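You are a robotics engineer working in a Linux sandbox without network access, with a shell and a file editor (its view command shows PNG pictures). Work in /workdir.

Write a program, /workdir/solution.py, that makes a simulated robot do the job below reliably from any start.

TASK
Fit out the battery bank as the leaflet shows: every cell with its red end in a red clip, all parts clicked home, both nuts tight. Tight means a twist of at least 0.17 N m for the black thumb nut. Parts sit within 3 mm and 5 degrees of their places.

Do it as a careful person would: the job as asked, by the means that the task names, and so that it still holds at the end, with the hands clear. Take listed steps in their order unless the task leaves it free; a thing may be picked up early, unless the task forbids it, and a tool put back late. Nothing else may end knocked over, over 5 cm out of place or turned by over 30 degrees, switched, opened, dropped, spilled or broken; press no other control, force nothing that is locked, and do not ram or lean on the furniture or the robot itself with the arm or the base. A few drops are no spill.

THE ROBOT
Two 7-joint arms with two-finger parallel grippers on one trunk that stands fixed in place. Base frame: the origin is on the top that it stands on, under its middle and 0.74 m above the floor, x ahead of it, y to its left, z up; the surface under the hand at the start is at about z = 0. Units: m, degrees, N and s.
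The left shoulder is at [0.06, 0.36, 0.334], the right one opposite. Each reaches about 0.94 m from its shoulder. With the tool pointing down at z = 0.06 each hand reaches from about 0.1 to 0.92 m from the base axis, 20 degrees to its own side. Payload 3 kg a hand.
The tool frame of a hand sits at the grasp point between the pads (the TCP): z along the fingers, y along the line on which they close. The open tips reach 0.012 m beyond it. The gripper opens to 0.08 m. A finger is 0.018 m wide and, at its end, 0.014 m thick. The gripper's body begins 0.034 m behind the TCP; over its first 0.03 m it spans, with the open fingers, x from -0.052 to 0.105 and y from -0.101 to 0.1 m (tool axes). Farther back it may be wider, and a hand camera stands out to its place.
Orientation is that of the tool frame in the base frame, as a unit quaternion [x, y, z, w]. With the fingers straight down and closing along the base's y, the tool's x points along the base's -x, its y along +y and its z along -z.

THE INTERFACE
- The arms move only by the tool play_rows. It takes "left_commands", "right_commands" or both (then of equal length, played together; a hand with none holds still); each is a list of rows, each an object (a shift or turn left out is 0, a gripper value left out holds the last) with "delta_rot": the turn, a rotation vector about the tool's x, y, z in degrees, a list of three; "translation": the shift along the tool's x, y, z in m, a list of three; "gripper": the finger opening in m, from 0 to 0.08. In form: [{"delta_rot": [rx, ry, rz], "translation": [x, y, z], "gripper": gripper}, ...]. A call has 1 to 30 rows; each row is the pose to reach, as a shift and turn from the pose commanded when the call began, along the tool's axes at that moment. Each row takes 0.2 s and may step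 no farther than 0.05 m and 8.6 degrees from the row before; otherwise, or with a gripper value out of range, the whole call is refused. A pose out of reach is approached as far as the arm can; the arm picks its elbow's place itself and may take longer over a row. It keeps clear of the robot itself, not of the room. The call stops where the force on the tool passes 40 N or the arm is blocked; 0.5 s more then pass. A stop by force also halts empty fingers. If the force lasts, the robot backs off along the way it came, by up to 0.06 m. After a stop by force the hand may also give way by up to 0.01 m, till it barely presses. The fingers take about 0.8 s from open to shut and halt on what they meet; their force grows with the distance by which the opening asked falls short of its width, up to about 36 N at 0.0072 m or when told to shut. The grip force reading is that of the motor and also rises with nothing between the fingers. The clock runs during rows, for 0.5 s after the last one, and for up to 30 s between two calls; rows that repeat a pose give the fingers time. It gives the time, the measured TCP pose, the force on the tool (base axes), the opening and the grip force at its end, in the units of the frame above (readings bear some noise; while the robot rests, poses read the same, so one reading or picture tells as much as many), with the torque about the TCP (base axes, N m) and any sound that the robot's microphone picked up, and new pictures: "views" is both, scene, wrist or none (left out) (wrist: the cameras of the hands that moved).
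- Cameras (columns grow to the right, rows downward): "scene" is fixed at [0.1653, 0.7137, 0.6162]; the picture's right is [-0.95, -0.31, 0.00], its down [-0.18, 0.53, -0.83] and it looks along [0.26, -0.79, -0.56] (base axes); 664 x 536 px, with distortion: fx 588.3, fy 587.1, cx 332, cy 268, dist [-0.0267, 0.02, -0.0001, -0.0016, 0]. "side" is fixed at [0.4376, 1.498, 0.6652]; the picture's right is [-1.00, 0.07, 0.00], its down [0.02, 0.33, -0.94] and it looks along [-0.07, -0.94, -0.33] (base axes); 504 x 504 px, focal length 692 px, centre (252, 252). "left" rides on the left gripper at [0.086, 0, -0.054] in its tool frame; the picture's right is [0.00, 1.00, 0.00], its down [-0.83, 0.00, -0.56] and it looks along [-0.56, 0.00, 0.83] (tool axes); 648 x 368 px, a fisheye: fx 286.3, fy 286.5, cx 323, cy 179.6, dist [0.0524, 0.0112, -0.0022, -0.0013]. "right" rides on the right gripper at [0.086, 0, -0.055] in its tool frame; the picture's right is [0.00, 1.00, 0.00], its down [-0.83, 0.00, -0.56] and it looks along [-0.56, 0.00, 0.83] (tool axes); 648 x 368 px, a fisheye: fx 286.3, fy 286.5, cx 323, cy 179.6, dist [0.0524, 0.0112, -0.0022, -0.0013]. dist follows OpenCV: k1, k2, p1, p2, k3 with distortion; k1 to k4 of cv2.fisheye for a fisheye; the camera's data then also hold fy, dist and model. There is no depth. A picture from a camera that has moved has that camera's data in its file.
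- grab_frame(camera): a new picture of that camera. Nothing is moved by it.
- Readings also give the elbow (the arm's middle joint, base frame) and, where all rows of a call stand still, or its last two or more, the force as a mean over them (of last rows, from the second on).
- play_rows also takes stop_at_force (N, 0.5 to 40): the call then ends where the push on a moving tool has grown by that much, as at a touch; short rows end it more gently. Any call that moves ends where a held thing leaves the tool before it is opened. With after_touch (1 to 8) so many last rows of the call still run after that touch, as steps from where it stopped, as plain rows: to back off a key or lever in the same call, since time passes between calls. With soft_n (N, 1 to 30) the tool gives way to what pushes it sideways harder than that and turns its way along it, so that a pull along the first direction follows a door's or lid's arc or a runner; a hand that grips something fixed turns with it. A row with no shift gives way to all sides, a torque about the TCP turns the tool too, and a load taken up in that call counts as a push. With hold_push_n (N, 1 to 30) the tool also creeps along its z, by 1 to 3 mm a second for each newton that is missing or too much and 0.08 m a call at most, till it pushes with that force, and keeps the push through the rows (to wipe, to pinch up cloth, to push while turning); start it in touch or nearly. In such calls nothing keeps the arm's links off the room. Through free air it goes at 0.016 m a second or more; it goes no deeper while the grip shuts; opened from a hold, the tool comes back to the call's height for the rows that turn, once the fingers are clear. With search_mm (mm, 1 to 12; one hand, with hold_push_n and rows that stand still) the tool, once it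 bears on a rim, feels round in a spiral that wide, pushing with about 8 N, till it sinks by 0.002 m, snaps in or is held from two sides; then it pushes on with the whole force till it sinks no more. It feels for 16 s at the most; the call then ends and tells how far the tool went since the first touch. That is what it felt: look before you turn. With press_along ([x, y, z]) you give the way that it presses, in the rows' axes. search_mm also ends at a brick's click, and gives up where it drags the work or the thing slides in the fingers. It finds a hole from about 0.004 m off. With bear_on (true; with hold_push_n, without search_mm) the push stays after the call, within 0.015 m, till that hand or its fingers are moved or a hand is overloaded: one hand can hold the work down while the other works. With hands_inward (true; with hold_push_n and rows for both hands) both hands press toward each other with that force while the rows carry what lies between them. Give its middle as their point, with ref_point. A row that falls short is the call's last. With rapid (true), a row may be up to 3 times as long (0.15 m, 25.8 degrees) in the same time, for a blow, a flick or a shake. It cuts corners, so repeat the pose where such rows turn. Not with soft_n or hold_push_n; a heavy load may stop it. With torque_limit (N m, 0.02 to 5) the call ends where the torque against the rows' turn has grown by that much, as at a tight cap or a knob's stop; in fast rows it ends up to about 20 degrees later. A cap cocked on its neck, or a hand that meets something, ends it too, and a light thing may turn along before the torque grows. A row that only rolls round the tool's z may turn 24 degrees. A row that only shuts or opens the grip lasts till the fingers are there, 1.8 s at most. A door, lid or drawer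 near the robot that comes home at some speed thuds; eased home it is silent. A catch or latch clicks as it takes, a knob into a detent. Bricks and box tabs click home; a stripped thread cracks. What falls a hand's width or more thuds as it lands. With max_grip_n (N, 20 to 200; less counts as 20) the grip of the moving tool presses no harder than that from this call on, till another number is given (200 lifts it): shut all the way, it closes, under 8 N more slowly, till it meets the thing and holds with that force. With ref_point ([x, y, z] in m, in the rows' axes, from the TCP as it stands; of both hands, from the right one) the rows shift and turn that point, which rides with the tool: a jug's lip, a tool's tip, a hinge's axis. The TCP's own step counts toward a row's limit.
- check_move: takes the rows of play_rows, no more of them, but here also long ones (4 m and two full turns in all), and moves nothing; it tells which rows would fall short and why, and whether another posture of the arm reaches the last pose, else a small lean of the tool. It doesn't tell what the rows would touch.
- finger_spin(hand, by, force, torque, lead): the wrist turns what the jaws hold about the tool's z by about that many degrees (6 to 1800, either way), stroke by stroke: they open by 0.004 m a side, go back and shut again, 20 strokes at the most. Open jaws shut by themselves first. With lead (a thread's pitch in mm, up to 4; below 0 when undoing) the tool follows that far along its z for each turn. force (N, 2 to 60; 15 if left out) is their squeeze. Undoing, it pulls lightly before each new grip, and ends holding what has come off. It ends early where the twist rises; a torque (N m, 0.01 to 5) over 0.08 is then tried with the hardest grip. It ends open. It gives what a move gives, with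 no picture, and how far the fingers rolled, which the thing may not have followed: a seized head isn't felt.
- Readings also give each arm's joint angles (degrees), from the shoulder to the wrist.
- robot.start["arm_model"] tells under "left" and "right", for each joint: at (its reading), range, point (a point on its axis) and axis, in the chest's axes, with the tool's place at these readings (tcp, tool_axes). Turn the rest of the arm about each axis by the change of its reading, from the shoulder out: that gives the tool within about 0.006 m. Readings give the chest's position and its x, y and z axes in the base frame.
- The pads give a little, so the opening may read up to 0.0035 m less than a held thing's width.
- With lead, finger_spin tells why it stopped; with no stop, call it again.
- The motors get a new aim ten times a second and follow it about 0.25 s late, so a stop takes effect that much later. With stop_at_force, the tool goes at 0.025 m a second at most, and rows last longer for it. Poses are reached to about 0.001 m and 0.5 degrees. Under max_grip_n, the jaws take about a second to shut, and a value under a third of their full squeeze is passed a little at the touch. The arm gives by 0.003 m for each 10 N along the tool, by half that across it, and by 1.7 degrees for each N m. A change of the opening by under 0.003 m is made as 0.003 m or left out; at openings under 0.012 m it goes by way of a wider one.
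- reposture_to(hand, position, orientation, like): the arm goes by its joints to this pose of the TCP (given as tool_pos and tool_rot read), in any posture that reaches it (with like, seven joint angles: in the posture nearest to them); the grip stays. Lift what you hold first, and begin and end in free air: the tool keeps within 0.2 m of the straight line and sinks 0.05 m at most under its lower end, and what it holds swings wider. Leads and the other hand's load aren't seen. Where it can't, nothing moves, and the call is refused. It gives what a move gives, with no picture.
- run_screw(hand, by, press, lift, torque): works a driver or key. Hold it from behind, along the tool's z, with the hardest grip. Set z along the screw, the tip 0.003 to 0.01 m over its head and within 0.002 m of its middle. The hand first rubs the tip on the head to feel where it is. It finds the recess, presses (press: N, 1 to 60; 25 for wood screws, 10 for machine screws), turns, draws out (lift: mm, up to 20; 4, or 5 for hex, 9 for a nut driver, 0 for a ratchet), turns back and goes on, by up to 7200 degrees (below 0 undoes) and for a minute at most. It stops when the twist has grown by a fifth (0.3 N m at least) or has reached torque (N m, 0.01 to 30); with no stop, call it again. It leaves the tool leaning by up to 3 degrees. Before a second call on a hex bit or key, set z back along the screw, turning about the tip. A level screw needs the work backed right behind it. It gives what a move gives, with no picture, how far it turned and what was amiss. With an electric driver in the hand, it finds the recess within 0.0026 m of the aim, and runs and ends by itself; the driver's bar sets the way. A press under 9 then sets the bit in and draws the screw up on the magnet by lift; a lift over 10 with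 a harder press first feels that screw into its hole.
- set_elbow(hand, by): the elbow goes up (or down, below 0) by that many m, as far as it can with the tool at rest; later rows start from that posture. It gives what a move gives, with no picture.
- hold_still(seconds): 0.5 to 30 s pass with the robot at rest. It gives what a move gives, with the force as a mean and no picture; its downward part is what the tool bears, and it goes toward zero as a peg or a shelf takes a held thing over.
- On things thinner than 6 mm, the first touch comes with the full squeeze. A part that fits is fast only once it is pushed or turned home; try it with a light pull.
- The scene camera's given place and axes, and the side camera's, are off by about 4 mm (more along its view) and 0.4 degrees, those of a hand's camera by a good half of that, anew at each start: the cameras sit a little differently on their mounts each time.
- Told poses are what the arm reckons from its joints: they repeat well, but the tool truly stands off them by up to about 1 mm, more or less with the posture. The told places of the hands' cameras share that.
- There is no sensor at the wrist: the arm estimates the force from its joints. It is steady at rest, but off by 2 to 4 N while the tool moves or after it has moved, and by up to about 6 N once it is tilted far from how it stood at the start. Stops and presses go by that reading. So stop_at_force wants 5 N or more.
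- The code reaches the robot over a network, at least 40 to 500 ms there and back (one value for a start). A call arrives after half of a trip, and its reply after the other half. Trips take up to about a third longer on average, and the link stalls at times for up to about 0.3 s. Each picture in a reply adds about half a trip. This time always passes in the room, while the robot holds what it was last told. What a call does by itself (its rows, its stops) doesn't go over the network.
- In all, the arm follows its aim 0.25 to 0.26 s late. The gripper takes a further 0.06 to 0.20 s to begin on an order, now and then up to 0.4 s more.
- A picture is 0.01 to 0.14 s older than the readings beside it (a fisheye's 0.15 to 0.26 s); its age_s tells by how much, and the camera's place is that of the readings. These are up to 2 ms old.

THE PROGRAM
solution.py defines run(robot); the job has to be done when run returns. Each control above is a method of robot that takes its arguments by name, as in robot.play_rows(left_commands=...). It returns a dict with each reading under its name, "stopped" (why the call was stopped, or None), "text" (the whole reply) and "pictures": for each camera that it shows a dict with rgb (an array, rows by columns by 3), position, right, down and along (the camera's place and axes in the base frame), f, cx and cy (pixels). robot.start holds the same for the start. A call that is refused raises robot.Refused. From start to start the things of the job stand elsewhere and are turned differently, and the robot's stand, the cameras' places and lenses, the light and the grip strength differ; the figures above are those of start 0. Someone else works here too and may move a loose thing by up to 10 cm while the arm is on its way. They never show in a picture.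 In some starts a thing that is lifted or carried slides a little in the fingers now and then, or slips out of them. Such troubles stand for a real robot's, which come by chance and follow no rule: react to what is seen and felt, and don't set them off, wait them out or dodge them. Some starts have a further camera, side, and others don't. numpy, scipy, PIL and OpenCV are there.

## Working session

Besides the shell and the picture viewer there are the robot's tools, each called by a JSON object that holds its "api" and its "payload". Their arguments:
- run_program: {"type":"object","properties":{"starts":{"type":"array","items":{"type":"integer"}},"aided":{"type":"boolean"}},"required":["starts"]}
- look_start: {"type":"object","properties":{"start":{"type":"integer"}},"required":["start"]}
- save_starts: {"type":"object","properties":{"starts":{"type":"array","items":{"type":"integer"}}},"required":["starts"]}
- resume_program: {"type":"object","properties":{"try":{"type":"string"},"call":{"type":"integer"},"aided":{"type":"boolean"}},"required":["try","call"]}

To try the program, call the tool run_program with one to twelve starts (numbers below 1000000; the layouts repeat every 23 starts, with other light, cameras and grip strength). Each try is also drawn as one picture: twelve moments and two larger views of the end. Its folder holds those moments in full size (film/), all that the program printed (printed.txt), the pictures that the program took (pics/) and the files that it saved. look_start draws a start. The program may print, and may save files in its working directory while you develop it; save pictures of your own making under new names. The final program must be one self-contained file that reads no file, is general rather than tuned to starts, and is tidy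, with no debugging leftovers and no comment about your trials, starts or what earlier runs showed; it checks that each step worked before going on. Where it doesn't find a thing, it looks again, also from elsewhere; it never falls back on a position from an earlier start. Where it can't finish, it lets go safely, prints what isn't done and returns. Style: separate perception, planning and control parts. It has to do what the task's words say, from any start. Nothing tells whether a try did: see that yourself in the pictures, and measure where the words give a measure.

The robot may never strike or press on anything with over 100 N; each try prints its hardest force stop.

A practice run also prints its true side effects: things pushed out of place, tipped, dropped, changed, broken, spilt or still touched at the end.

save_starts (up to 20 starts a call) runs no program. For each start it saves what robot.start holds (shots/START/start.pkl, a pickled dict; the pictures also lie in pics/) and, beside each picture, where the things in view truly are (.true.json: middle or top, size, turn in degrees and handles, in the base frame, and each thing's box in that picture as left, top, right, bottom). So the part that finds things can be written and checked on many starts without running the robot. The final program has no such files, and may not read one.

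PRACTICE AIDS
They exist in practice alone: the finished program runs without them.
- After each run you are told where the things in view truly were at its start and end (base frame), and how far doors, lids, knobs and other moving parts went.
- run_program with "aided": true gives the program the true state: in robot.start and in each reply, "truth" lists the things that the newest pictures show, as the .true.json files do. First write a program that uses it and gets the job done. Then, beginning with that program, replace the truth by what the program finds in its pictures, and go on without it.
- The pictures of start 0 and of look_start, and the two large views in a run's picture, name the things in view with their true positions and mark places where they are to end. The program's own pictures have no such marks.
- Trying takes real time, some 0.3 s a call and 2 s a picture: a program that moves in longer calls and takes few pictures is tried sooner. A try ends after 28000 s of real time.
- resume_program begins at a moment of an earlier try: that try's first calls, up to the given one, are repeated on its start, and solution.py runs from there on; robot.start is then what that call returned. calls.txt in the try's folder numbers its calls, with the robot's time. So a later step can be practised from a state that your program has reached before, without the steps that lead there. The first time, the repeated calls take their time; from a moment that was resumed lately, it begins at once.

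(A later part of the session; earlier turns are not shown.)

View /workdir/view/a.png

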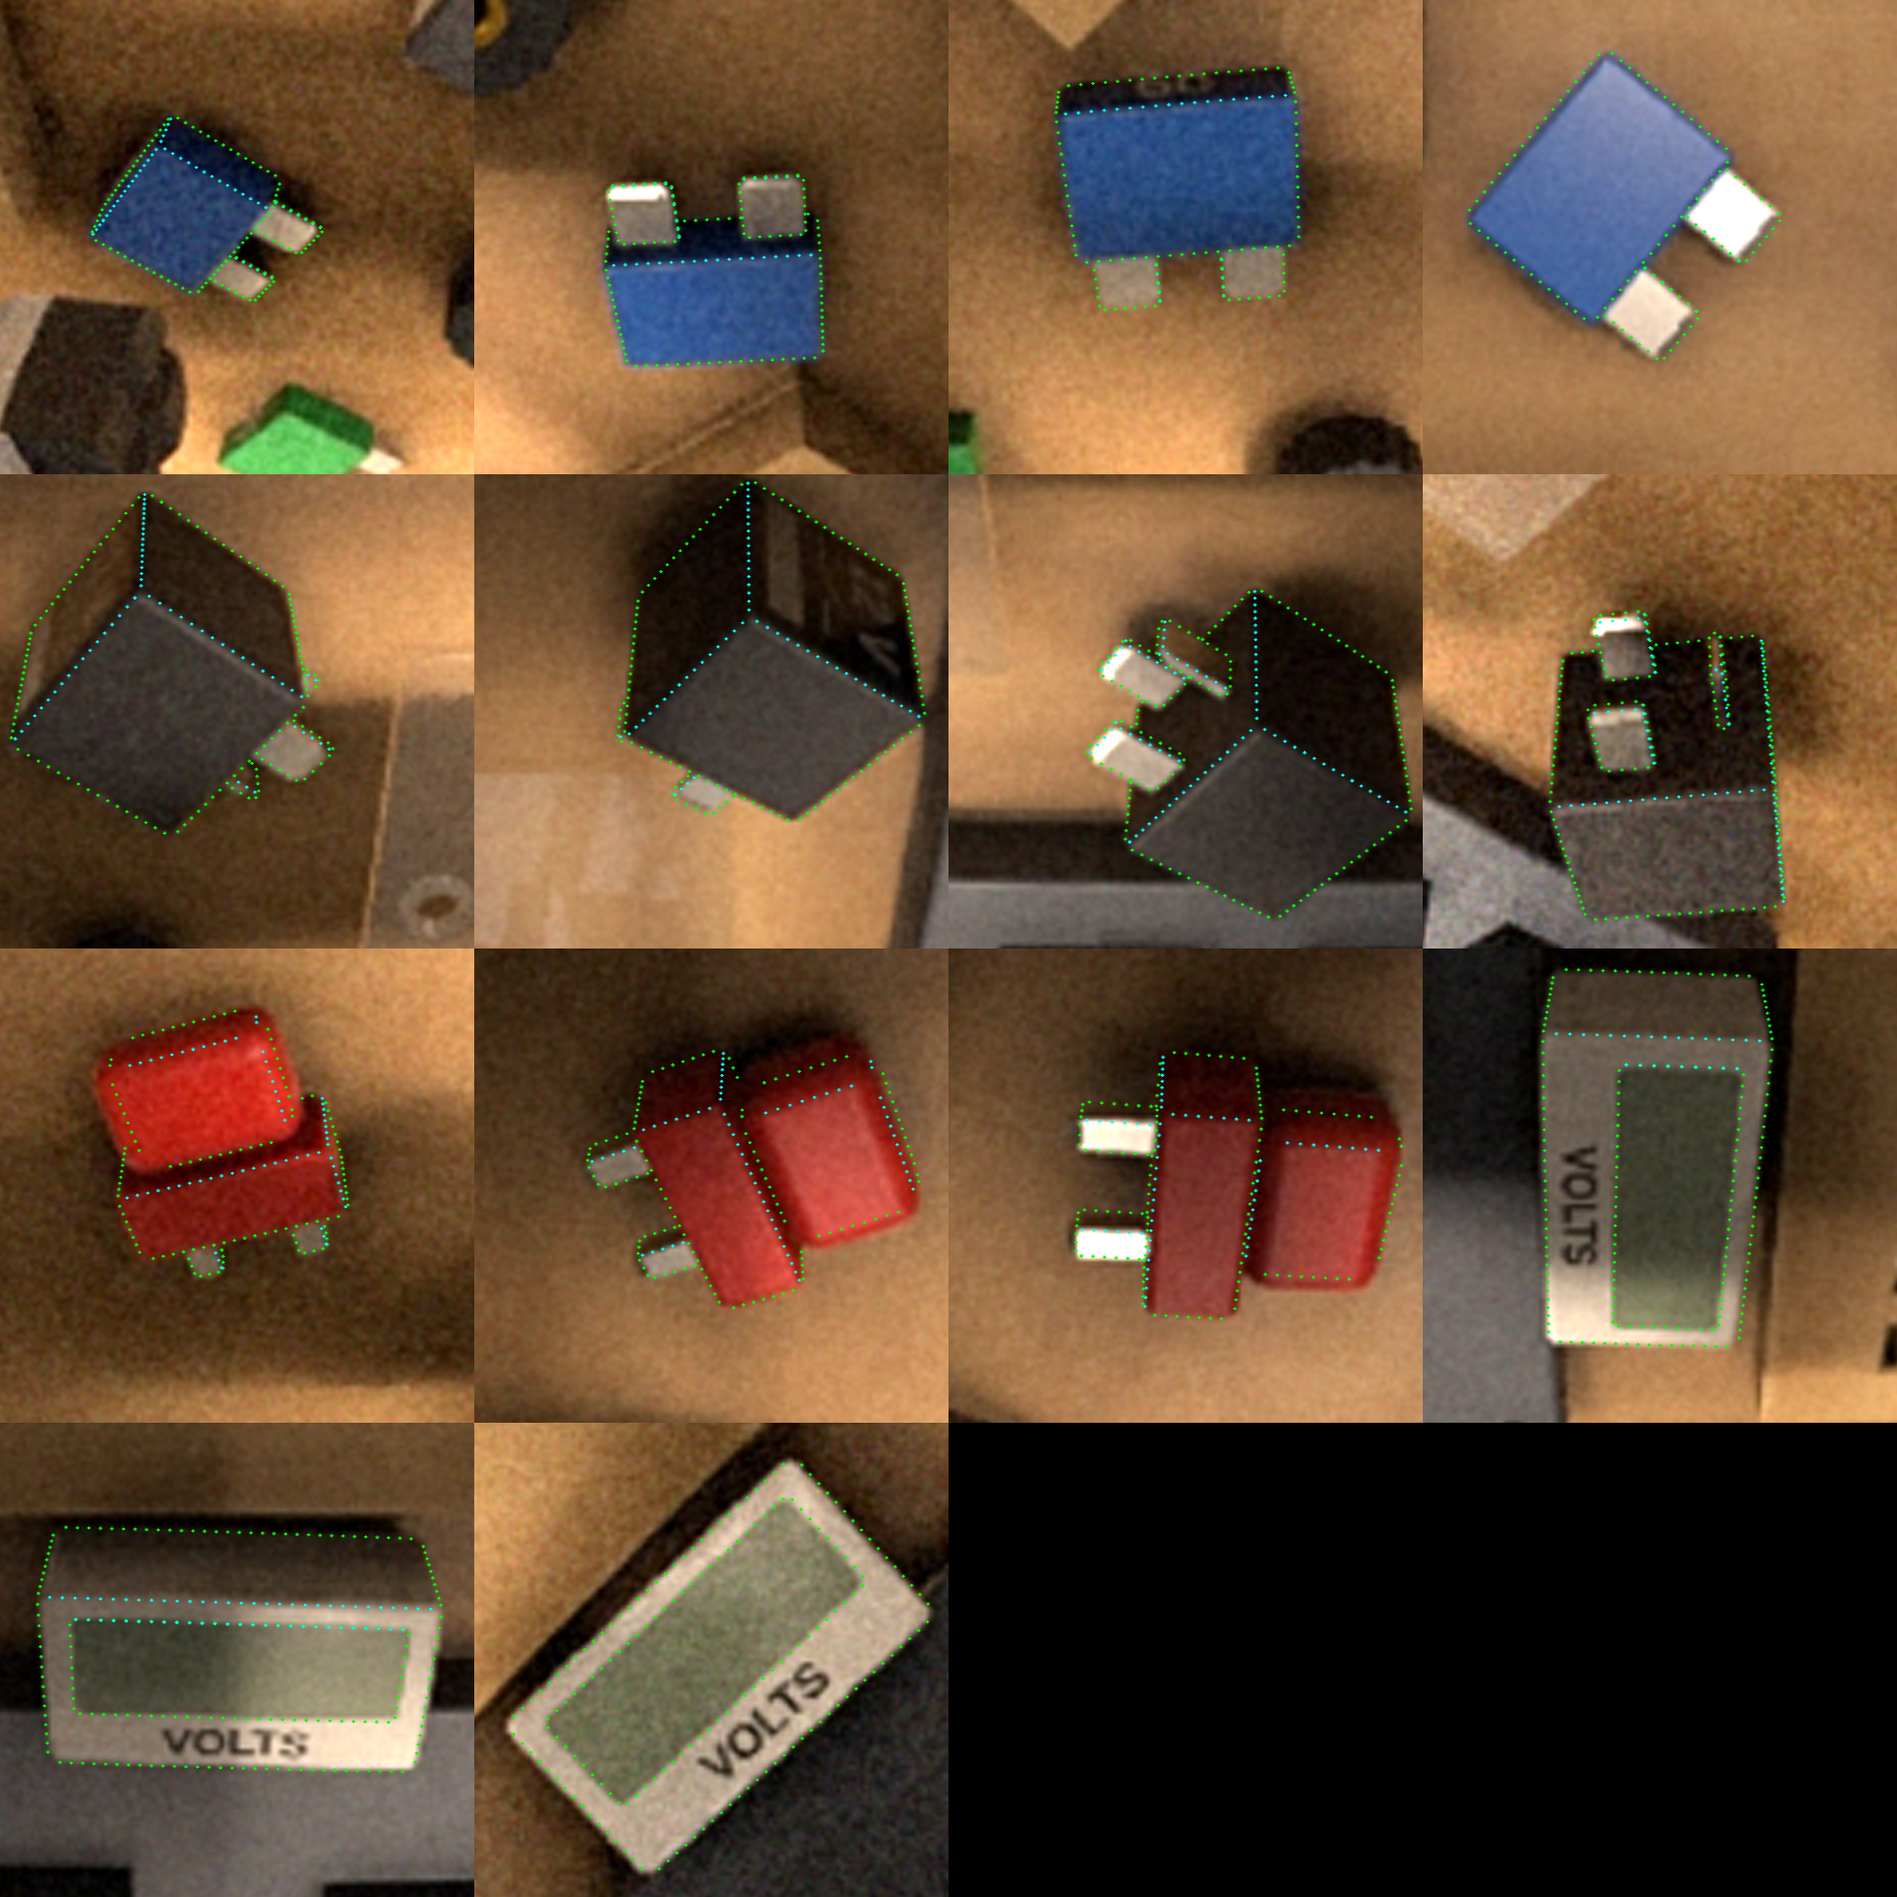

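```bash
cd /workdir && ls && ls src dev runs
```

```text
dev
pics
runs
shots
solution.py
src
start0
view
dev:
ba.py
ba_D0.pkl
ba_T.pkl
cam0.py
dims.py
head.py
k2.py
k3.py
kin.py
ld.py
lib0.py
m2.py
m3.py
m4.py
m5.py
m6.py
meas.py
mont.py
off.py
pk.py
truth.py
vis.py

runs:
003_start10
004_start0
005_start0
006_start0

src:
10_geometry.py
20_shapes.py
30_camera.py
32_fit.py
40_kinematics.py
```

```bash
cd /workdir && cat src/10_geometry.py src/20_shapes.py src/30_camera.py
```

```text
# ======================================================================================
# Geometry
# ======================================================================================

MM = 0.001
EX, EY, EZ = np.eye(3)


def unit(v):
    v = np.asarray(v, float)
    return v / (np.linalg.norm(v, axis=-1, keepdims=True) + 1e-12)


def frame(position=(0, 0, 0), rotation=None):
    """A rigid transform as a 4 x 4 matrix."""
    T = np.eye(4)
    T[:3, 3] = position
    if rotation is not None:
        T[:3, :3] = rotation
    return T


def shift(x=0.0, y=0.0, z=0.0):
    return frame((x, y, z))


def turn(axis, degrees):
    return twist(np.r_[0, 0, 0, unit(axis) * np.radians(degrees)])


def twist(v):
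    """The transform of a shift v[:3] and a rotation vector v[3:]."""
    return frame(v[:3], cv2.Rodrigues(np.asarray(v[3:6], float))[0])


def untwist(T):
    return np.r_[T[:3, 3], Rotation.from_matrix(T[:3, :3]).as_rotvec()]


def inv(T):
    return frame(-T[:3, 3] @ T[:3, :3], T[:3, :3].T)


def apply(T, points):
    return np.asarray(points, float) @ T[:3, :3].T + T[:3, 3]


def moved(T, offset):
    """T shifted along the axes of the frame that it is given in."""
    return frame(T[:3, 3] + offset, T[:3, :3])


def aimed(position, z, y):
    """The frame with the z axis given and its y axis as near to y as can be."""
    z = unit(z)
    x = unit(np.cross(y, z))
    return frame(position, np.c_[x, np.cross(z, x), z])


def gap(A, B):
    """The distance (m) and the angle (degrees) between two frames."""
    d = untwist(inv(A) @ B)
    return np.linalg.norm(d[:3]), np.degrees(np.linalg.norm(d[3:]))
# ======================================================================================
# Shapes
# ======================================================================================

class Solid:
    """A convex prism (sizes in mm): a ring of corners drawn out along one axis, its edges rounded off."""

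    def __init__(self, ring, centre, length, axis, tag, rounding=0.0):
        n = len(ring)
        self.tag, self.rounding, self.smooth = tag, rounding * MM, n > 4
        half = length / 2 - rounding
        order = np.roll([0, 1, 2], axis - 2)
        self.corners = (np.r_[np.c_[ring, np.full(n, -half)], np.c_[ring, np.full(n, half)]][:, order]
                        + centre) * MM
        sides = unit(np.roll(ring, -1, 0) - ring) @ np.array([[0, -1], [1, 0]])
        self.normals = np.r_[np.c_[sides, np.zeros(n)], [-EZ, EZ]][:, order]
        self.offsets = (self.corners @ self.normals.T).max(0) + self.rounding
        # Each edge: its two corners, then the face on its left and on its right as seen from outside.
        self.edges = np.array([row for i in range(n) for row in (
            (i, (i + 1) % n, i, n), (i, i + n, (i - 1) % n, i), (i + n, (i + 1) % n + n, n + 1, i))])
        self.low = self.corners.min(0) - self.rounding
        self.high = self.corners.max(0) + self.rounding


def block(centre, size, tag="body", rounding=0.0):
    x, y = np.array(size[:2]) / 2 - rounding
    return Solid(np.array([(x, y), (-x, y), (-x, -y), (x, -y)]), centre, size[2], 2, tag, rounding)


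def rod(centre, diameter, length, axis=2, tag="body", sides=24, rounding=0.0):
    a = np.linspace(0, 2 * np.pi, sides, endpoint=False)
    radius = (diameter / 2 - rounding) * 2 / (1 + np.cos(np.pi / sides))
    return Solid(np.c_[np.cos(a), np.sin(a)] * radius, centre, length, axis, tag, rounding)


class Shape:
    """Solids that make up one rigid thing, with sample points along their edges."""

    def __init__(self, solids, spacing=1.5):
        self.solids = list(solids)
        self.normals = np.concatenate([s.normals for s in self.solids])
        self.offsets = np.concatenate([s.offsets for s in self.solids])
        self.first = np.cumsum([0] + [len(s.normals) for s in self.solids[:-1]])
        self.corners = np.concatenate([s.corners for s in self.solids])
        self.padding = np.concatenate([np.full(len(s.corners), s.rounding) for s in self.solids])
        rows = []
        for index, s in enumerate(self.solids):
            for a, b, left, right in s.edges:
                span = s.corners[b] - s.corners[a]
                length = np.linalg.norm(span)
                sharp = s.normals[left] @ s.normals[right] < 0.5
                if length < 1.2 * MM and not s.smooth:
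                    continue
                count = max(1, int(round(length / (spacing * MM))))
                rows += [np.r_[s.corners[a] + span * (k + 0.5) / count, span / length, s.normals[left],
                               s.normals[right], s.rounding, sharp, index] for k in range(count)]
        rows = np.array(rows)
        self.points, self.tangents, self.left, self.right = (rows[:, k:k + 3] for k in (0, 3, 6, 9))
        self.rounding, self.sharp, self.owner = rows[:, 12], rows[:, 13] > 0, rows[:, 14].astype(int)
        self.tags = np.array([s.tag for s in self.solids])[self.owner]

    def hides(self, points, eye):
        """For each point and solid: whether the solid lies between the point and the eye."""
        near = points @ self.normals.T - self.offsets
        far = self.normals @ eye - self.offsets
        cross = near / (near - far + 1e-15)
        enter = np.where(near > 0, np.where(far > 0, 2.0, cross), 0.0)
        leave = np.where((near <= 0) & (far > 0), cross, 1.0)
        return np.maximum.reduceat(enter, self.first, 1) < np.minimum.reduceat(leave, self.first, 1)

    def visible_edges(self, eye):
        """Edge samples in sight of an eye (shape frame): index, point, outward normal, is-outline."""
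        sight = eye - self.points
        left, right = (self.left * sight).sum(1) > 0, (self.right * sight).sum(1) > 0
        outline = left != right
        index = np.flatnonzero(outline | (left & right & self.sharp))
        sight, outline = unit(sight[index]), outline[index]
        outward = unit(np.cross(self.tangents[index], sight))
        between = unit(self.left[index] + self.right[index])
        outward[(outward * between).sum(1) < 0] *= -1
        points = self.points[index] + self.rounding[index, None] * np.where(outline[:, None], outward, between)
        hidden = self.hides(points + sight * 0.4 * MM, eye)
        hidden[np.arange(len(index)), self.owner[index]] = False
        free = ~hidden.any(1)
        return index[free], points[free], outward[free], outline[free]

    def lowest(self, pose):
        """The height of the lowest point at this pose."""
        return (apply(pose, self.corners)[:, 2] - self.padding).min()

    def boxes(self, pose, tags=None):
        """Bounding boxes of the solids at this pose."""
        return [box(pose, s.low, s.high) for s in self.solids
                if (s.tag in tags if tags else s.tag != "print")]


def box(pose, low, high):
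    """An oriented box as a 5 x 3 array: its three axes, its centre and its half sizes."""
    low, high = np.asarray(low, float), np.asarray(high, float)
    return np.r_[pose[:3, :3].T, [apply(pose, (low + high) / 2)], [(high - low) / 2]]


def box_mm(pose, x, y, z):
    return box(pose, *(np.array([x, y, z]).T * MM))
# ======================================================================================
# Perception: pictures
# ======================================================================================

class View:
    """A picture with the camera that took it."""

    def __init__(self, picture, correction=np.eye(4)):
        self.rgb = np.asarray(picture["rgb"], np.float32)
        self.height, self.width = self.rgb.shape[:2]
        self.focal = np.array([picture["f"], picture.get("fy", picture["f"])])
        self.centre = np.array([picture["cx"], picture["cy"]])
        self.fisheye = picture.get("model") == "fisheye"
        self.dist = np.asarray(picture.get("dist", np.zeros(5)), float)
        u, _, v = np.linalg.svd(np.c_[picture["right"], picture["down"], picture["along"]])
        self.told = frame(picture["position"], u @ v)
        self.pose = self.told @ correction
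        self.blockers = []
        self.cache = {}

    @property
    def eye(self):
        return self.pose[:3, 3]

    def project(self, points, pose=None):
        pose = self.pose if pose is None else pose
        c = (np.asarray(points, float) - pose[:3, 3]) @ pose[:3, :3]
        k = self.dist
        if self.fisheye:
            r = np.hypot(c[..., 0], c[..., 1]) + 1e-12
            angle = np.minimum(np.arctan2(r, c[..., 2]), 1.5)
            a2 = angle * angle
            plane = c[..., :2] * (angle * (1 + a2 * (k[0] + a2 * (k[1] + a2 * (k[2] + a2 * k[3])))) / r)[..., None]
        else:
            plane = c[..., :2] / np.maximum(c[..., 2:], 1e-3)
            r2 = np.minimum((plane ** 2).sum(-1, keepdims=True), 1.5)
            plane = plane * (1 + r2 * (k[0] + r2 * k[1]) + 2 * plane @ k[[3, 2]][:, None]) + r2 * k[[3, 2]]
        return plane * self.focal + self.centre

    def rays(self, pixels):
        """Unit directions (base frame) of a hand camera's pixels."""
        plane = (np.asarray(pixels, float) - self.centre) / self.focal
        r = np.linalg.norm(plane, axis=-1, keepdims=True) + 1e-12
        angle, k = r, self.dist
        for _ in range(6):
            a2 = angle * angle
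            angle = r / (1 + a2 * (k[0] + a2 * (k[1] + a2 * (k[2] + a2 * k[3]))))
        return np.concatenate([plane / r * np.sin(angle), np.cos(angle)], -1) @ self.pose[:3, :3].T

    def on_level(self, pixels, height):
        """Where the rays of these pixels meet a level plane."""
        rays = self.rays(pixels)
        return self.eye + rays * (height - self.eye[2]) / np.minimum(rays[..., 2:], -1e-3)

    def inside(self, pixels, border=3):
        within = ((pixels >= border) & (pixels < np.array([self.width, self.height]) - 1 - border)).all(-1)
        return within & (np.linalg.norm(pixels - self.centre, axis=-1) < 0.49 * self.width if self.fisheye else True)

    def sees(self, points):
        """Which points are in the picture and behind none of the known things."""
        free = self.inside(self.project(points))
        for shape, pose in self.blockers:
            back = inv(pose)
            free &= ~shape.hides(apply(back, points), apply(back, self.eye)).any(1)
        return free

    def sample(self, pixels, image=None):
        image = self.rgb if image is None else image
        flat = pixels.reshape(-1, 2).astype(np.float32)
        grid = np.r_[flat, np.zeros((-len(flat) % 1024, 2), np.float32)].reshape(-1, 1024, 2)
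        values = cv2.remap(image, grid, None, cv2.INTER_LINEAR, borderMode=cv2.BORDER_REPLICATE)
        return values.reshape((-1,) + image.shape[2:])[:len(flat)].reshape(pixels.shape[:-1] + image.shape[2:])

    def plan(self, pose, xs, ys, height, image=None):
        """The picture laid out on a level grid of the given frame, and where it is valid."""
        grid = np.stack(np.broadcast_arrays(xs[:, None], ys[None, :], height), -1)
        pixels = self.project(apply(pose, grid))
        return self.sample(pixels, image), self.inside(pixels)

    def paint(self, shape, pose, mask=None, tags=None):
        """Adds the pixels that a shape covers to a mask."""
        mask = np.zeros((self.height, self.width), np.uint8) if mask is None else mask
        steps = np.linspace(0, 1, 6)[:, None, None]
        for s in shape.solids:
            if tags is None or s.tag in tags:
                middle = (s.low + s.high) / 2
                corners = s.corners + np.sign(s.corners - middle) * s.rounding * 0.7
                points = corners[s.edges[:, 0]] * steps + corners[s.edges[:, 1]] * (1 - steps)
                pixels = self.project(apply(pose, points.reshape(-1, 3)))
                cv2.fillConvexPoly(mask, cv2.convexHull(np.round(pixels * 8).astype(np.int32)), 1, shift=3)
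        return mask

    def gradients(self):
        """The colour gradients (along columns, along rows) and the level that a true edge exceeds."""
        if "gradients" not in self.cache:
            soft = cv2.GaussianBlur(self.rgb, (0, 0), 0.8)
            gx, gy = (cv2.Scharr(soft, -1, a, b, scale=1 / 32) for a, b in ((1, 0), (0, 1)))
            grain = np.percentile(np.linalg.norm(gx, axis=2)[40:-40, 80:-80], 40)
            level = 1.7 * grain + 0.018 * cv2.blur(soft.mean(2), (7, 7))
            self.cache["gradients"] = gx, gy, level.astype(np.float32)
        return self.cache["gradients"]
```

```bash
cd /workdir && cat src/32_fit.py src/40_kinematics.py
```

```text
# ======================================================================================
# Perception: fitting shapes to pictures
# ======================================================================================

def edge_samples(view, shape, pose, tags=None):
    """The shape's edges as this view should show them: index, point, pixel, pixel normal, is-outline."""
    index, points, outward, outline = shape.visible_edges(apply(inv(pose), view.eye))
    placed = apply(pose, points)
    keep = view.sees(placed) & (np.isin(shape.tags[index], tags) if tags else True)
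    index, points, outward, outline, placed = (v[keep] for v in (index, points, outward, outline, placed))
    pixels = view.project(placed)
    along = view.project(placed + shape.tangents[index] @ pose[:3, :3].T * 1e-4) - pixels
    normals = unit(along[:, ::-1] * [1, -1])
    out = view.project(placed + outward @ pose[:3, :3].T * 1e-4) - pixels
    normals[(normals * out).sum(1) < 0] *= -1
    return index, points, pixels, normals, outline


def edge_strength(view, pixels, normals, offsets):
    """How clear an edge runs across each normal at each offset, as a multiple of the picture's grain."""
    gx, gy, level = view.gradients()
    along = normals[:, ::-1] * [1, -1]
    spots = (pixels[:, None, None] + offsets[None, :, None, None] * normals[:, None, None]
             + np.array([-1.0, 0.0, 1.0])[None, None, :, None] * along[:, None, None])
    x, y = view.sample(spots, gx).mean(2), view.sample(spots, gy).mean(2)
    across = np.linalg.norm(x * normals[:, None, :1] + y * normals[:, None, 1:], axis=2)
    lengthwise = np.linalg.norm(x * along[:, None, :1] + y * along[:, None, 1:], axis=2)
    return np.maximum(across - 0.7 * lengthwise, 0) / view.sample(pixels, level)[:, None]


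def nearest_edges(view, pixels, normals, reach):
    """The offset along each normal of the likeliest edge within reach, and its weight."""
    offsets = np.arange(-reach - 0.5, reach + 0.6, 0.5)
    strength = edge_strength(view, pixels, normals, offsets)
    before, here, after = strength[:, :-2], strength[:, 1:-1], strength[:, 2:]
    merit = np.where((here >= before) & (here > after) & (here > 0.8),
                     np.log(here + 0.3) * 0.6 + 3 - (offsets[1:-1] / reach) ** 2, 0)
    rows, best = np.arange(len(pixels)), merit.argmax(1)
    a, b, c = before[rows, best], here[rows, best], after[rows, best]
    found = merit[rows, best] > 0
    return (offsets[1:-1][best] + np.where(found, 0.25 * (a - c) / (a - 2 * b + c - 1e-9), 0),
            np.where(found, np.clip(b / 2.5, 0, 1), 0))


def refine(views, shape, pose, reaches=(4, 3, 2, 1.5, 1.5), prior=None, tags=None):
    """Moves the shape till its edges lie on those in the pictures.

    prior(pose) gives further residuals, in standard deviations. Returns the pose and its covariance.
    """
    nudges = [twist(row) for row in np.eye(6) * 1e-5]
    damping = np.diag(1 / np.array([0.004] * 3 + [0.2] * 3) ** 2)
    normal = damping
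    for reach in reaches:
        rows, misses, weights = [np.zeros((0, 6))], [np.zeros(0)], [np.zeros(0)]
        for view in views:
            _, points, pixels, normals, outline = edge_samples(view, shape, pose, tags)
            if len(points):
                offsets, weight = nearest_edges(view, pixels, normals, reach)
                rows.append(np.stack([((view.project(apply(pose @ nudge, points)) - pixels) * normals).sum(1)
                                      for nudge in nudges], 1) / 1e-5)
                misses.append(offsets)
                weights.append(weight * np.where(outline, 1.0, 0.5))
        rows, misses, weights = np.concatenate(rows), np.concatenate(misses), np.concatenate(weights)
        known, slopes = np.zeros(0), np.zeros((0, 6))
        if prior:
            known = prior(pose)
            slopes = np.stack([prior(pose @ nudge) - known for nudge in nudges], 1) / 1e-5
        step = np.zeros(6)
        for _ in range(4):
            w = weights / (1 + ((misses - rows @ step) / (0.35 * reach)) ** 2) / (0.5 * reach) ** 2
            normal = rows.T @ (rows * w[:, None]) + slopes.T @ slopes + damping
            step = np.linalg.solve(normal, rows.T @ (w * misses) - slopes.T @ known)
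        pose = pose @ twist(step)
    return pose, np.linalg.inv(normal)


def support(views, shape, pose, tags=None, outline_only=False):
    """For each edge sample in sight: from -1 (the picture shows no edge there) to 1 (it does)."""
    votes = [np.zeros(0)]
    for view in views:
        _, _, pixels, normals, outline = edge_samples(view, shape, pose, tags)
        if len(pixels):
            strength = edge_strength(view, pixels, normals, np.array([-2.2, -0.7, 0.0, 0.7, 2.2]))
            peak, flank = strength[:, 1:4].max(1), strength[:, [0, 4]].max(1)
            vote = np.clip(np.log(np.maximum(peak - 0.5 * np.maximum(flank - peak, 0), 1e-3) / 1.2) * 1.5, -1, 1)
            votes.append(vote[outline] if outline_only else vote)
    return np.concatenate(votes)


def near_pose(expected, spread):
    """A prior: the pose lies within this spread (x, y, z, then turns, in its own axes) of another."""
    back = inv(expected)
    return lambda pose: untwist(back @ pose) / spread


def covered(view, sums, solid, poses):
    """For many poses at once: the sum of an evidence map over the pixels that a convex solid covers.

    The map comes summed along its rows, so the area's sum is one along the solid's outline.
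    """
    corners = np.einsum("nij,kj->nki", poses[:, :3, :3], solid.corners) + poses[:, None, :3, 3]
    eyes = np.einsum("nij,ni->nj", poses[:, :3, :3], view.eye - poses[:, :3, 3])
    facing = (eyes @ solid.normals.T > solid.offsets).astype(int)
    sense = facing[:, solid.edges[:, 2]] - facing[:, solid.edges[:, 3]]
    which, edge = np.nonzero(sense)
    pixels = view.project(corners)
    a, b = pixels[which, solid.edges[edge, 0]], pixels[which, solid.edges[edge, 1]]
    steps = (np.arange(8)[None, :, None] + 0.5) / 8
    values = view.sample(a[:, None] + (b - a)[:, None] * steps - [0.5, 0], sums).mean(1)
    return np.bincount(which, values * (a - b)[:, 1] * sense[which, edge], len(poses))


def climb(merit, poses, random, rounds, step, swing, level=False):
    """Random hill climbing from many poses at once; level keeps their height and their lean."""
    best = merit(poses)
    tries = 16
    for scale in np.geomspace(1, 0.12, rounds):
        moves = random.normal(size=(len(poses), tries, 6)) * scale * np.array([step] * 3 + [np.radians(swing)] * 3)
        moves *= random.random(moves.shape) < 0.6
        if level:
            moves[..., 2:5] = 0
        trials = np.repeat(poses[:, None], tries, 1)
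        trials[..., :3, 3] += moves[..., :3]
        trials[..., :3, :3] = (Rotation.from_rotvec(moves[..., 3:].reshape(-1, 3)).as_matrix()
                               .reshape(len(poses), tries, 3, 3) @ trials[..., :3, :3])
        merits = merit(trials.reshape(-1, 4, 4)).reshape(len(poses), tries)
        rows, top = np.arange(len(poses)), merits.argmax(1)
        better = merits[rows, top] > best
        poses = np.where(better[:, None, None], trials[rows, top], poses)
        best = np.maximum(best, merits[rows, top])
    order = np.argsort(-best)
    return poses[order], best[order]
# ======================================================================================
# Planning: the arm and its clearance
# ======================================================================================

def spin(axis, angles):
    """Rotation matrices about the x (0) or z (2) axis for an array of angles in degrees."""
    a = np.radians(angles)
    i, j = (axis + 1) % 3, (axis + 2) % 3
    R = np.zeros(np.shape(a) + (3, 3))
    R[..., axis, axis] = 1
    R[..., i, i] = R[..., j, j] = np.cos(a)
    R[..., j, i] = np.sin(a)
    R[..., i, j] = -R[..., j, i]
    return R


class ArmModel:
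    """Kinematics and bulk of one arm. The left arm is the mirror image of the right one."""

    # Per joint: offset, twist and rise (modified Denavit-Hartenberg), sign and zero of the reading.
    JOINTS = ((0, 0, 0, 1, 0), (0, -90, 0, 1, 0), (0, 90, 0.316, 1, 0), (0.0825, 90, 0, -1, 0),
              (-0.0825, -90, 0.384, 1, 0), (0, 90, 0, -1, 180), (0.088, 90, 0, 1, 45))
    TOOL = shift(z=0.207) @ turn(EZ, 135)
    # Balls that enclose the links: link, x, y, z, radius (mm). Link 0 is the foot.
    BALLS = np.array([
        (0, 0, 0, -285, 68), (0, 0, 0, -250, 63), (0, 0, 0, -215, 60), (0, -75, 0, -290, 72),
        (1, 0, 0, -175, 60), (1, 0, 0, -135, 60), (1, 0, -22, -95, 60), (1, 0, -50, -50, 58),
        (1, 0, -72, 0, 59), (1, 0, -25, 0, 60),
        (2, 0, 0, 25, 60), (2, 0, 0, 72, 59), (2, 0, -50, 50, 58), (2, 0, -95, 22, 60),
        (2, 0, -135, 0, 60), (2, 0, -178, 0, 60),
        (3, 0, 0, -100, 60), (3, 10, 10, -58, 60), (3, 48, 38, -25, 58), (3, 82, 58, 0, 57),
        (3, 82, 20, 0, 58),
        (4, 0, 0, 20, 58), (4, 0, 0, 58, 57), (4, -35, 25, 38, 58), (4, -72, 58, 10, 60),
        (4, -82, 100, 0, 60),
        (5, 0, 0, -240, 58), (5, 0, 12, -200, 58), (5, 0, 50, -160, 44), (5, 0, 75, -122, 36),
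        (5, 0, 87, -85, 34), (5, 0, 88, -48, 40), (5, 0, 82, 0, 50), (5, 0, 40, 0, 52),
        (6, 0, 0, 0, 52), (6, 45, 10, 5, 52), (6, 88, 42, 0, 50), (6, 88, 0, 0, 50),
        (6, 88, -35, 0, 48),
        (7, 0, 0, 75, 48), (7, 45, 45, 85, 34)], float)
    LINK = BALLS[:, 0].astype(int)
    RADIUS = BALLS[:, 4] * MM

    def __init__(self, start, hand):
        model = start["arm_model"][hand]
        self.limits = np.array(model["range"], float)
        self.shoulder = np.array(start["chest position"]) + model["point"][0]
        self.mirror = np.array([1.0, -1.0 if hand == "left" else 1.0, 1.0])

    def forward(self, joints):
        """Tool frames (n, 4, 4) and ball centres (n, m, 3) for rows of joint angles."""
        joints = np.atleast_2d(joints)
        R = np.tile(np.eye(3), (len(joints), 1, 1))
        p = np.zeros((len(joints), 3))
        links = [(R, p)]
        for i, (offset, lean, rise, sign, zero) in enumerate(self.JOINTS):
            R = R @ spin(0, lean)
            p = p + R @ np.array([offset, 0, rise])
            R = R @ spin(2, sign * joints[:, i] + zero)
            links.append((R, p))
        balls = np.stack([links[k][1] + links[k][0] @ (ball[1:4] * MM)
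                          for k, ball in zip(self.LINK, self.BALLS)], 1)
        tools = np.tile(np.eye(4), (len(joints), 1, 1))
        tools[:, :3, :3] = R @ self.TOOL[:3, :3] * np.outer(self.mirror, self.mirror)
        tools[:, :3, 3] = (p + R @ self.TOOL[:3, 3]) * self.mirror + self.shoulder
        return tools, balls * self.mirror + self.shoulder

    def tool(self, joints):
        return self.forward(joints)[0][0]

    def spare(self, joints):
        """Degrees left to the nearest joint limit."""
        return np.minimum(joints - self.limits[:, 0], self.limits[:, 1] - joints).min(-1)

    def postures(self, tool, step=3.0, spare=3.0):
        """All postures that reach a tool frame, solved in closed form for a range of wrist rolls."""
        mirrored = frame((tool[:3, 3] - self.shoulder) * self.mirror,
                         tool[:3, :3] * np.outer(self.mirror, self.mirror)) @ inv(self.TOOL)
        q7 = np.arange(self.limits[6, 0] + spare, self.limits[6, 1] - spare, step)
        R = mirrored[:3, :3] @ spin(2, -(q7 + 45))
        wrist = mirrored[:3, 3] - self.JOINTS[6][0] * R[:, :, 0]
        R6 = R @ spin(0, -90)
        upper, lower = complex(-0.0825, -0.316), complex(-0.0825, 0.384)
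        cosine = (abs(upper) ** 2 + abs(lower) ** 2 - (wrist ** 2).sum(1)) / (2 * abs(upper * lower))
        q4 = np.degrees(np.angle(lower / upper) % (2 * np.pi) - np.arccos(np.clip(cosine, -1, 1)))
        back = upper * np.exp(1j * np.radians(q4)) - lower
        seen = -np.einsum("nij,ni->nj", R6, wrist)
        sine = seen[:, 2] / (back.real + 1e-12)
        good = np.tile((abs(cosine) < 1) & (abs(sine) < 1), 2)
        q5 = np.degrees(np.arcsin(np.clip(sine, -1, 1)))
        q5 = np.r_[q5, 180 - q5][good]
        q4, q7, back, seen, R6 = (np.concatenate([v, v])[good] for v in (q4, q7, back, seen, R6))
        t6 = np.degrees(np.arctan2(back.imag, back.real * np.cos(np.radians(q5)))
                        - np.arctan2(seen[:, 1], seen[:, 0]))
        R3 = R6 @ spin(2, -t6) @ spin(0, -90) @ spin(2, -q5) @ spin(0, 90) @ spin(2, q4) @ spin(0, -90)
        q1 = np.degrees(np.arctan2(R3[:, 1, 2], R3[:, 0, 2]))
        q2 = np.degrees(np.arccos(np.clip(R3[:, 2, 2], -1, 1)))
        q3 = np.degrees(np.arctan2(R3[:, 2, 1], -R3[:, 2, 0]))
        joints = np.r_[np.c_[q1, q2, q3, q4, q5, 180 - t6, q7],
                       np.c_[q1 + 180, -q2, q3 + 180, q4, q5, 180 - t6, q7]]
        joints = (joints - self.limits[:, 0]) % 360 + self.limits[:, 0]
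        return joints[self.spare(joints) >= spare]

    def follow(self, joints, tools):
        """The joints along a row of tool frames, moving as little as can be; None if they run out."""
        path = []
        for tool in tools:
            for _ in range(6):
                frames = self.forward(joints + np.r_[np.zeros((1, 7)), np.eye(7) * 0.01])[0]
                error = untwist(inv(frames[0]) @ tool)
                if np.abs(error).max() < 3e-4:
                    break
                steps = inv(frames[0]) @ frames[1:]
                jacobian = np.c_[steps[:, :3, 3], steps[:, 2, 1], steps[:, 0, 2], steps[:, 1, 0]].T / 0.01
                joints = joints + np.clip(np.linalg.lstsq(jacobian, error, rcond=None)[0], -15, 15)
            else:
                return None
            path.append(joints)
        return np.array(path) if self.spare(np.array(path)).min() > 1.0 else None
```

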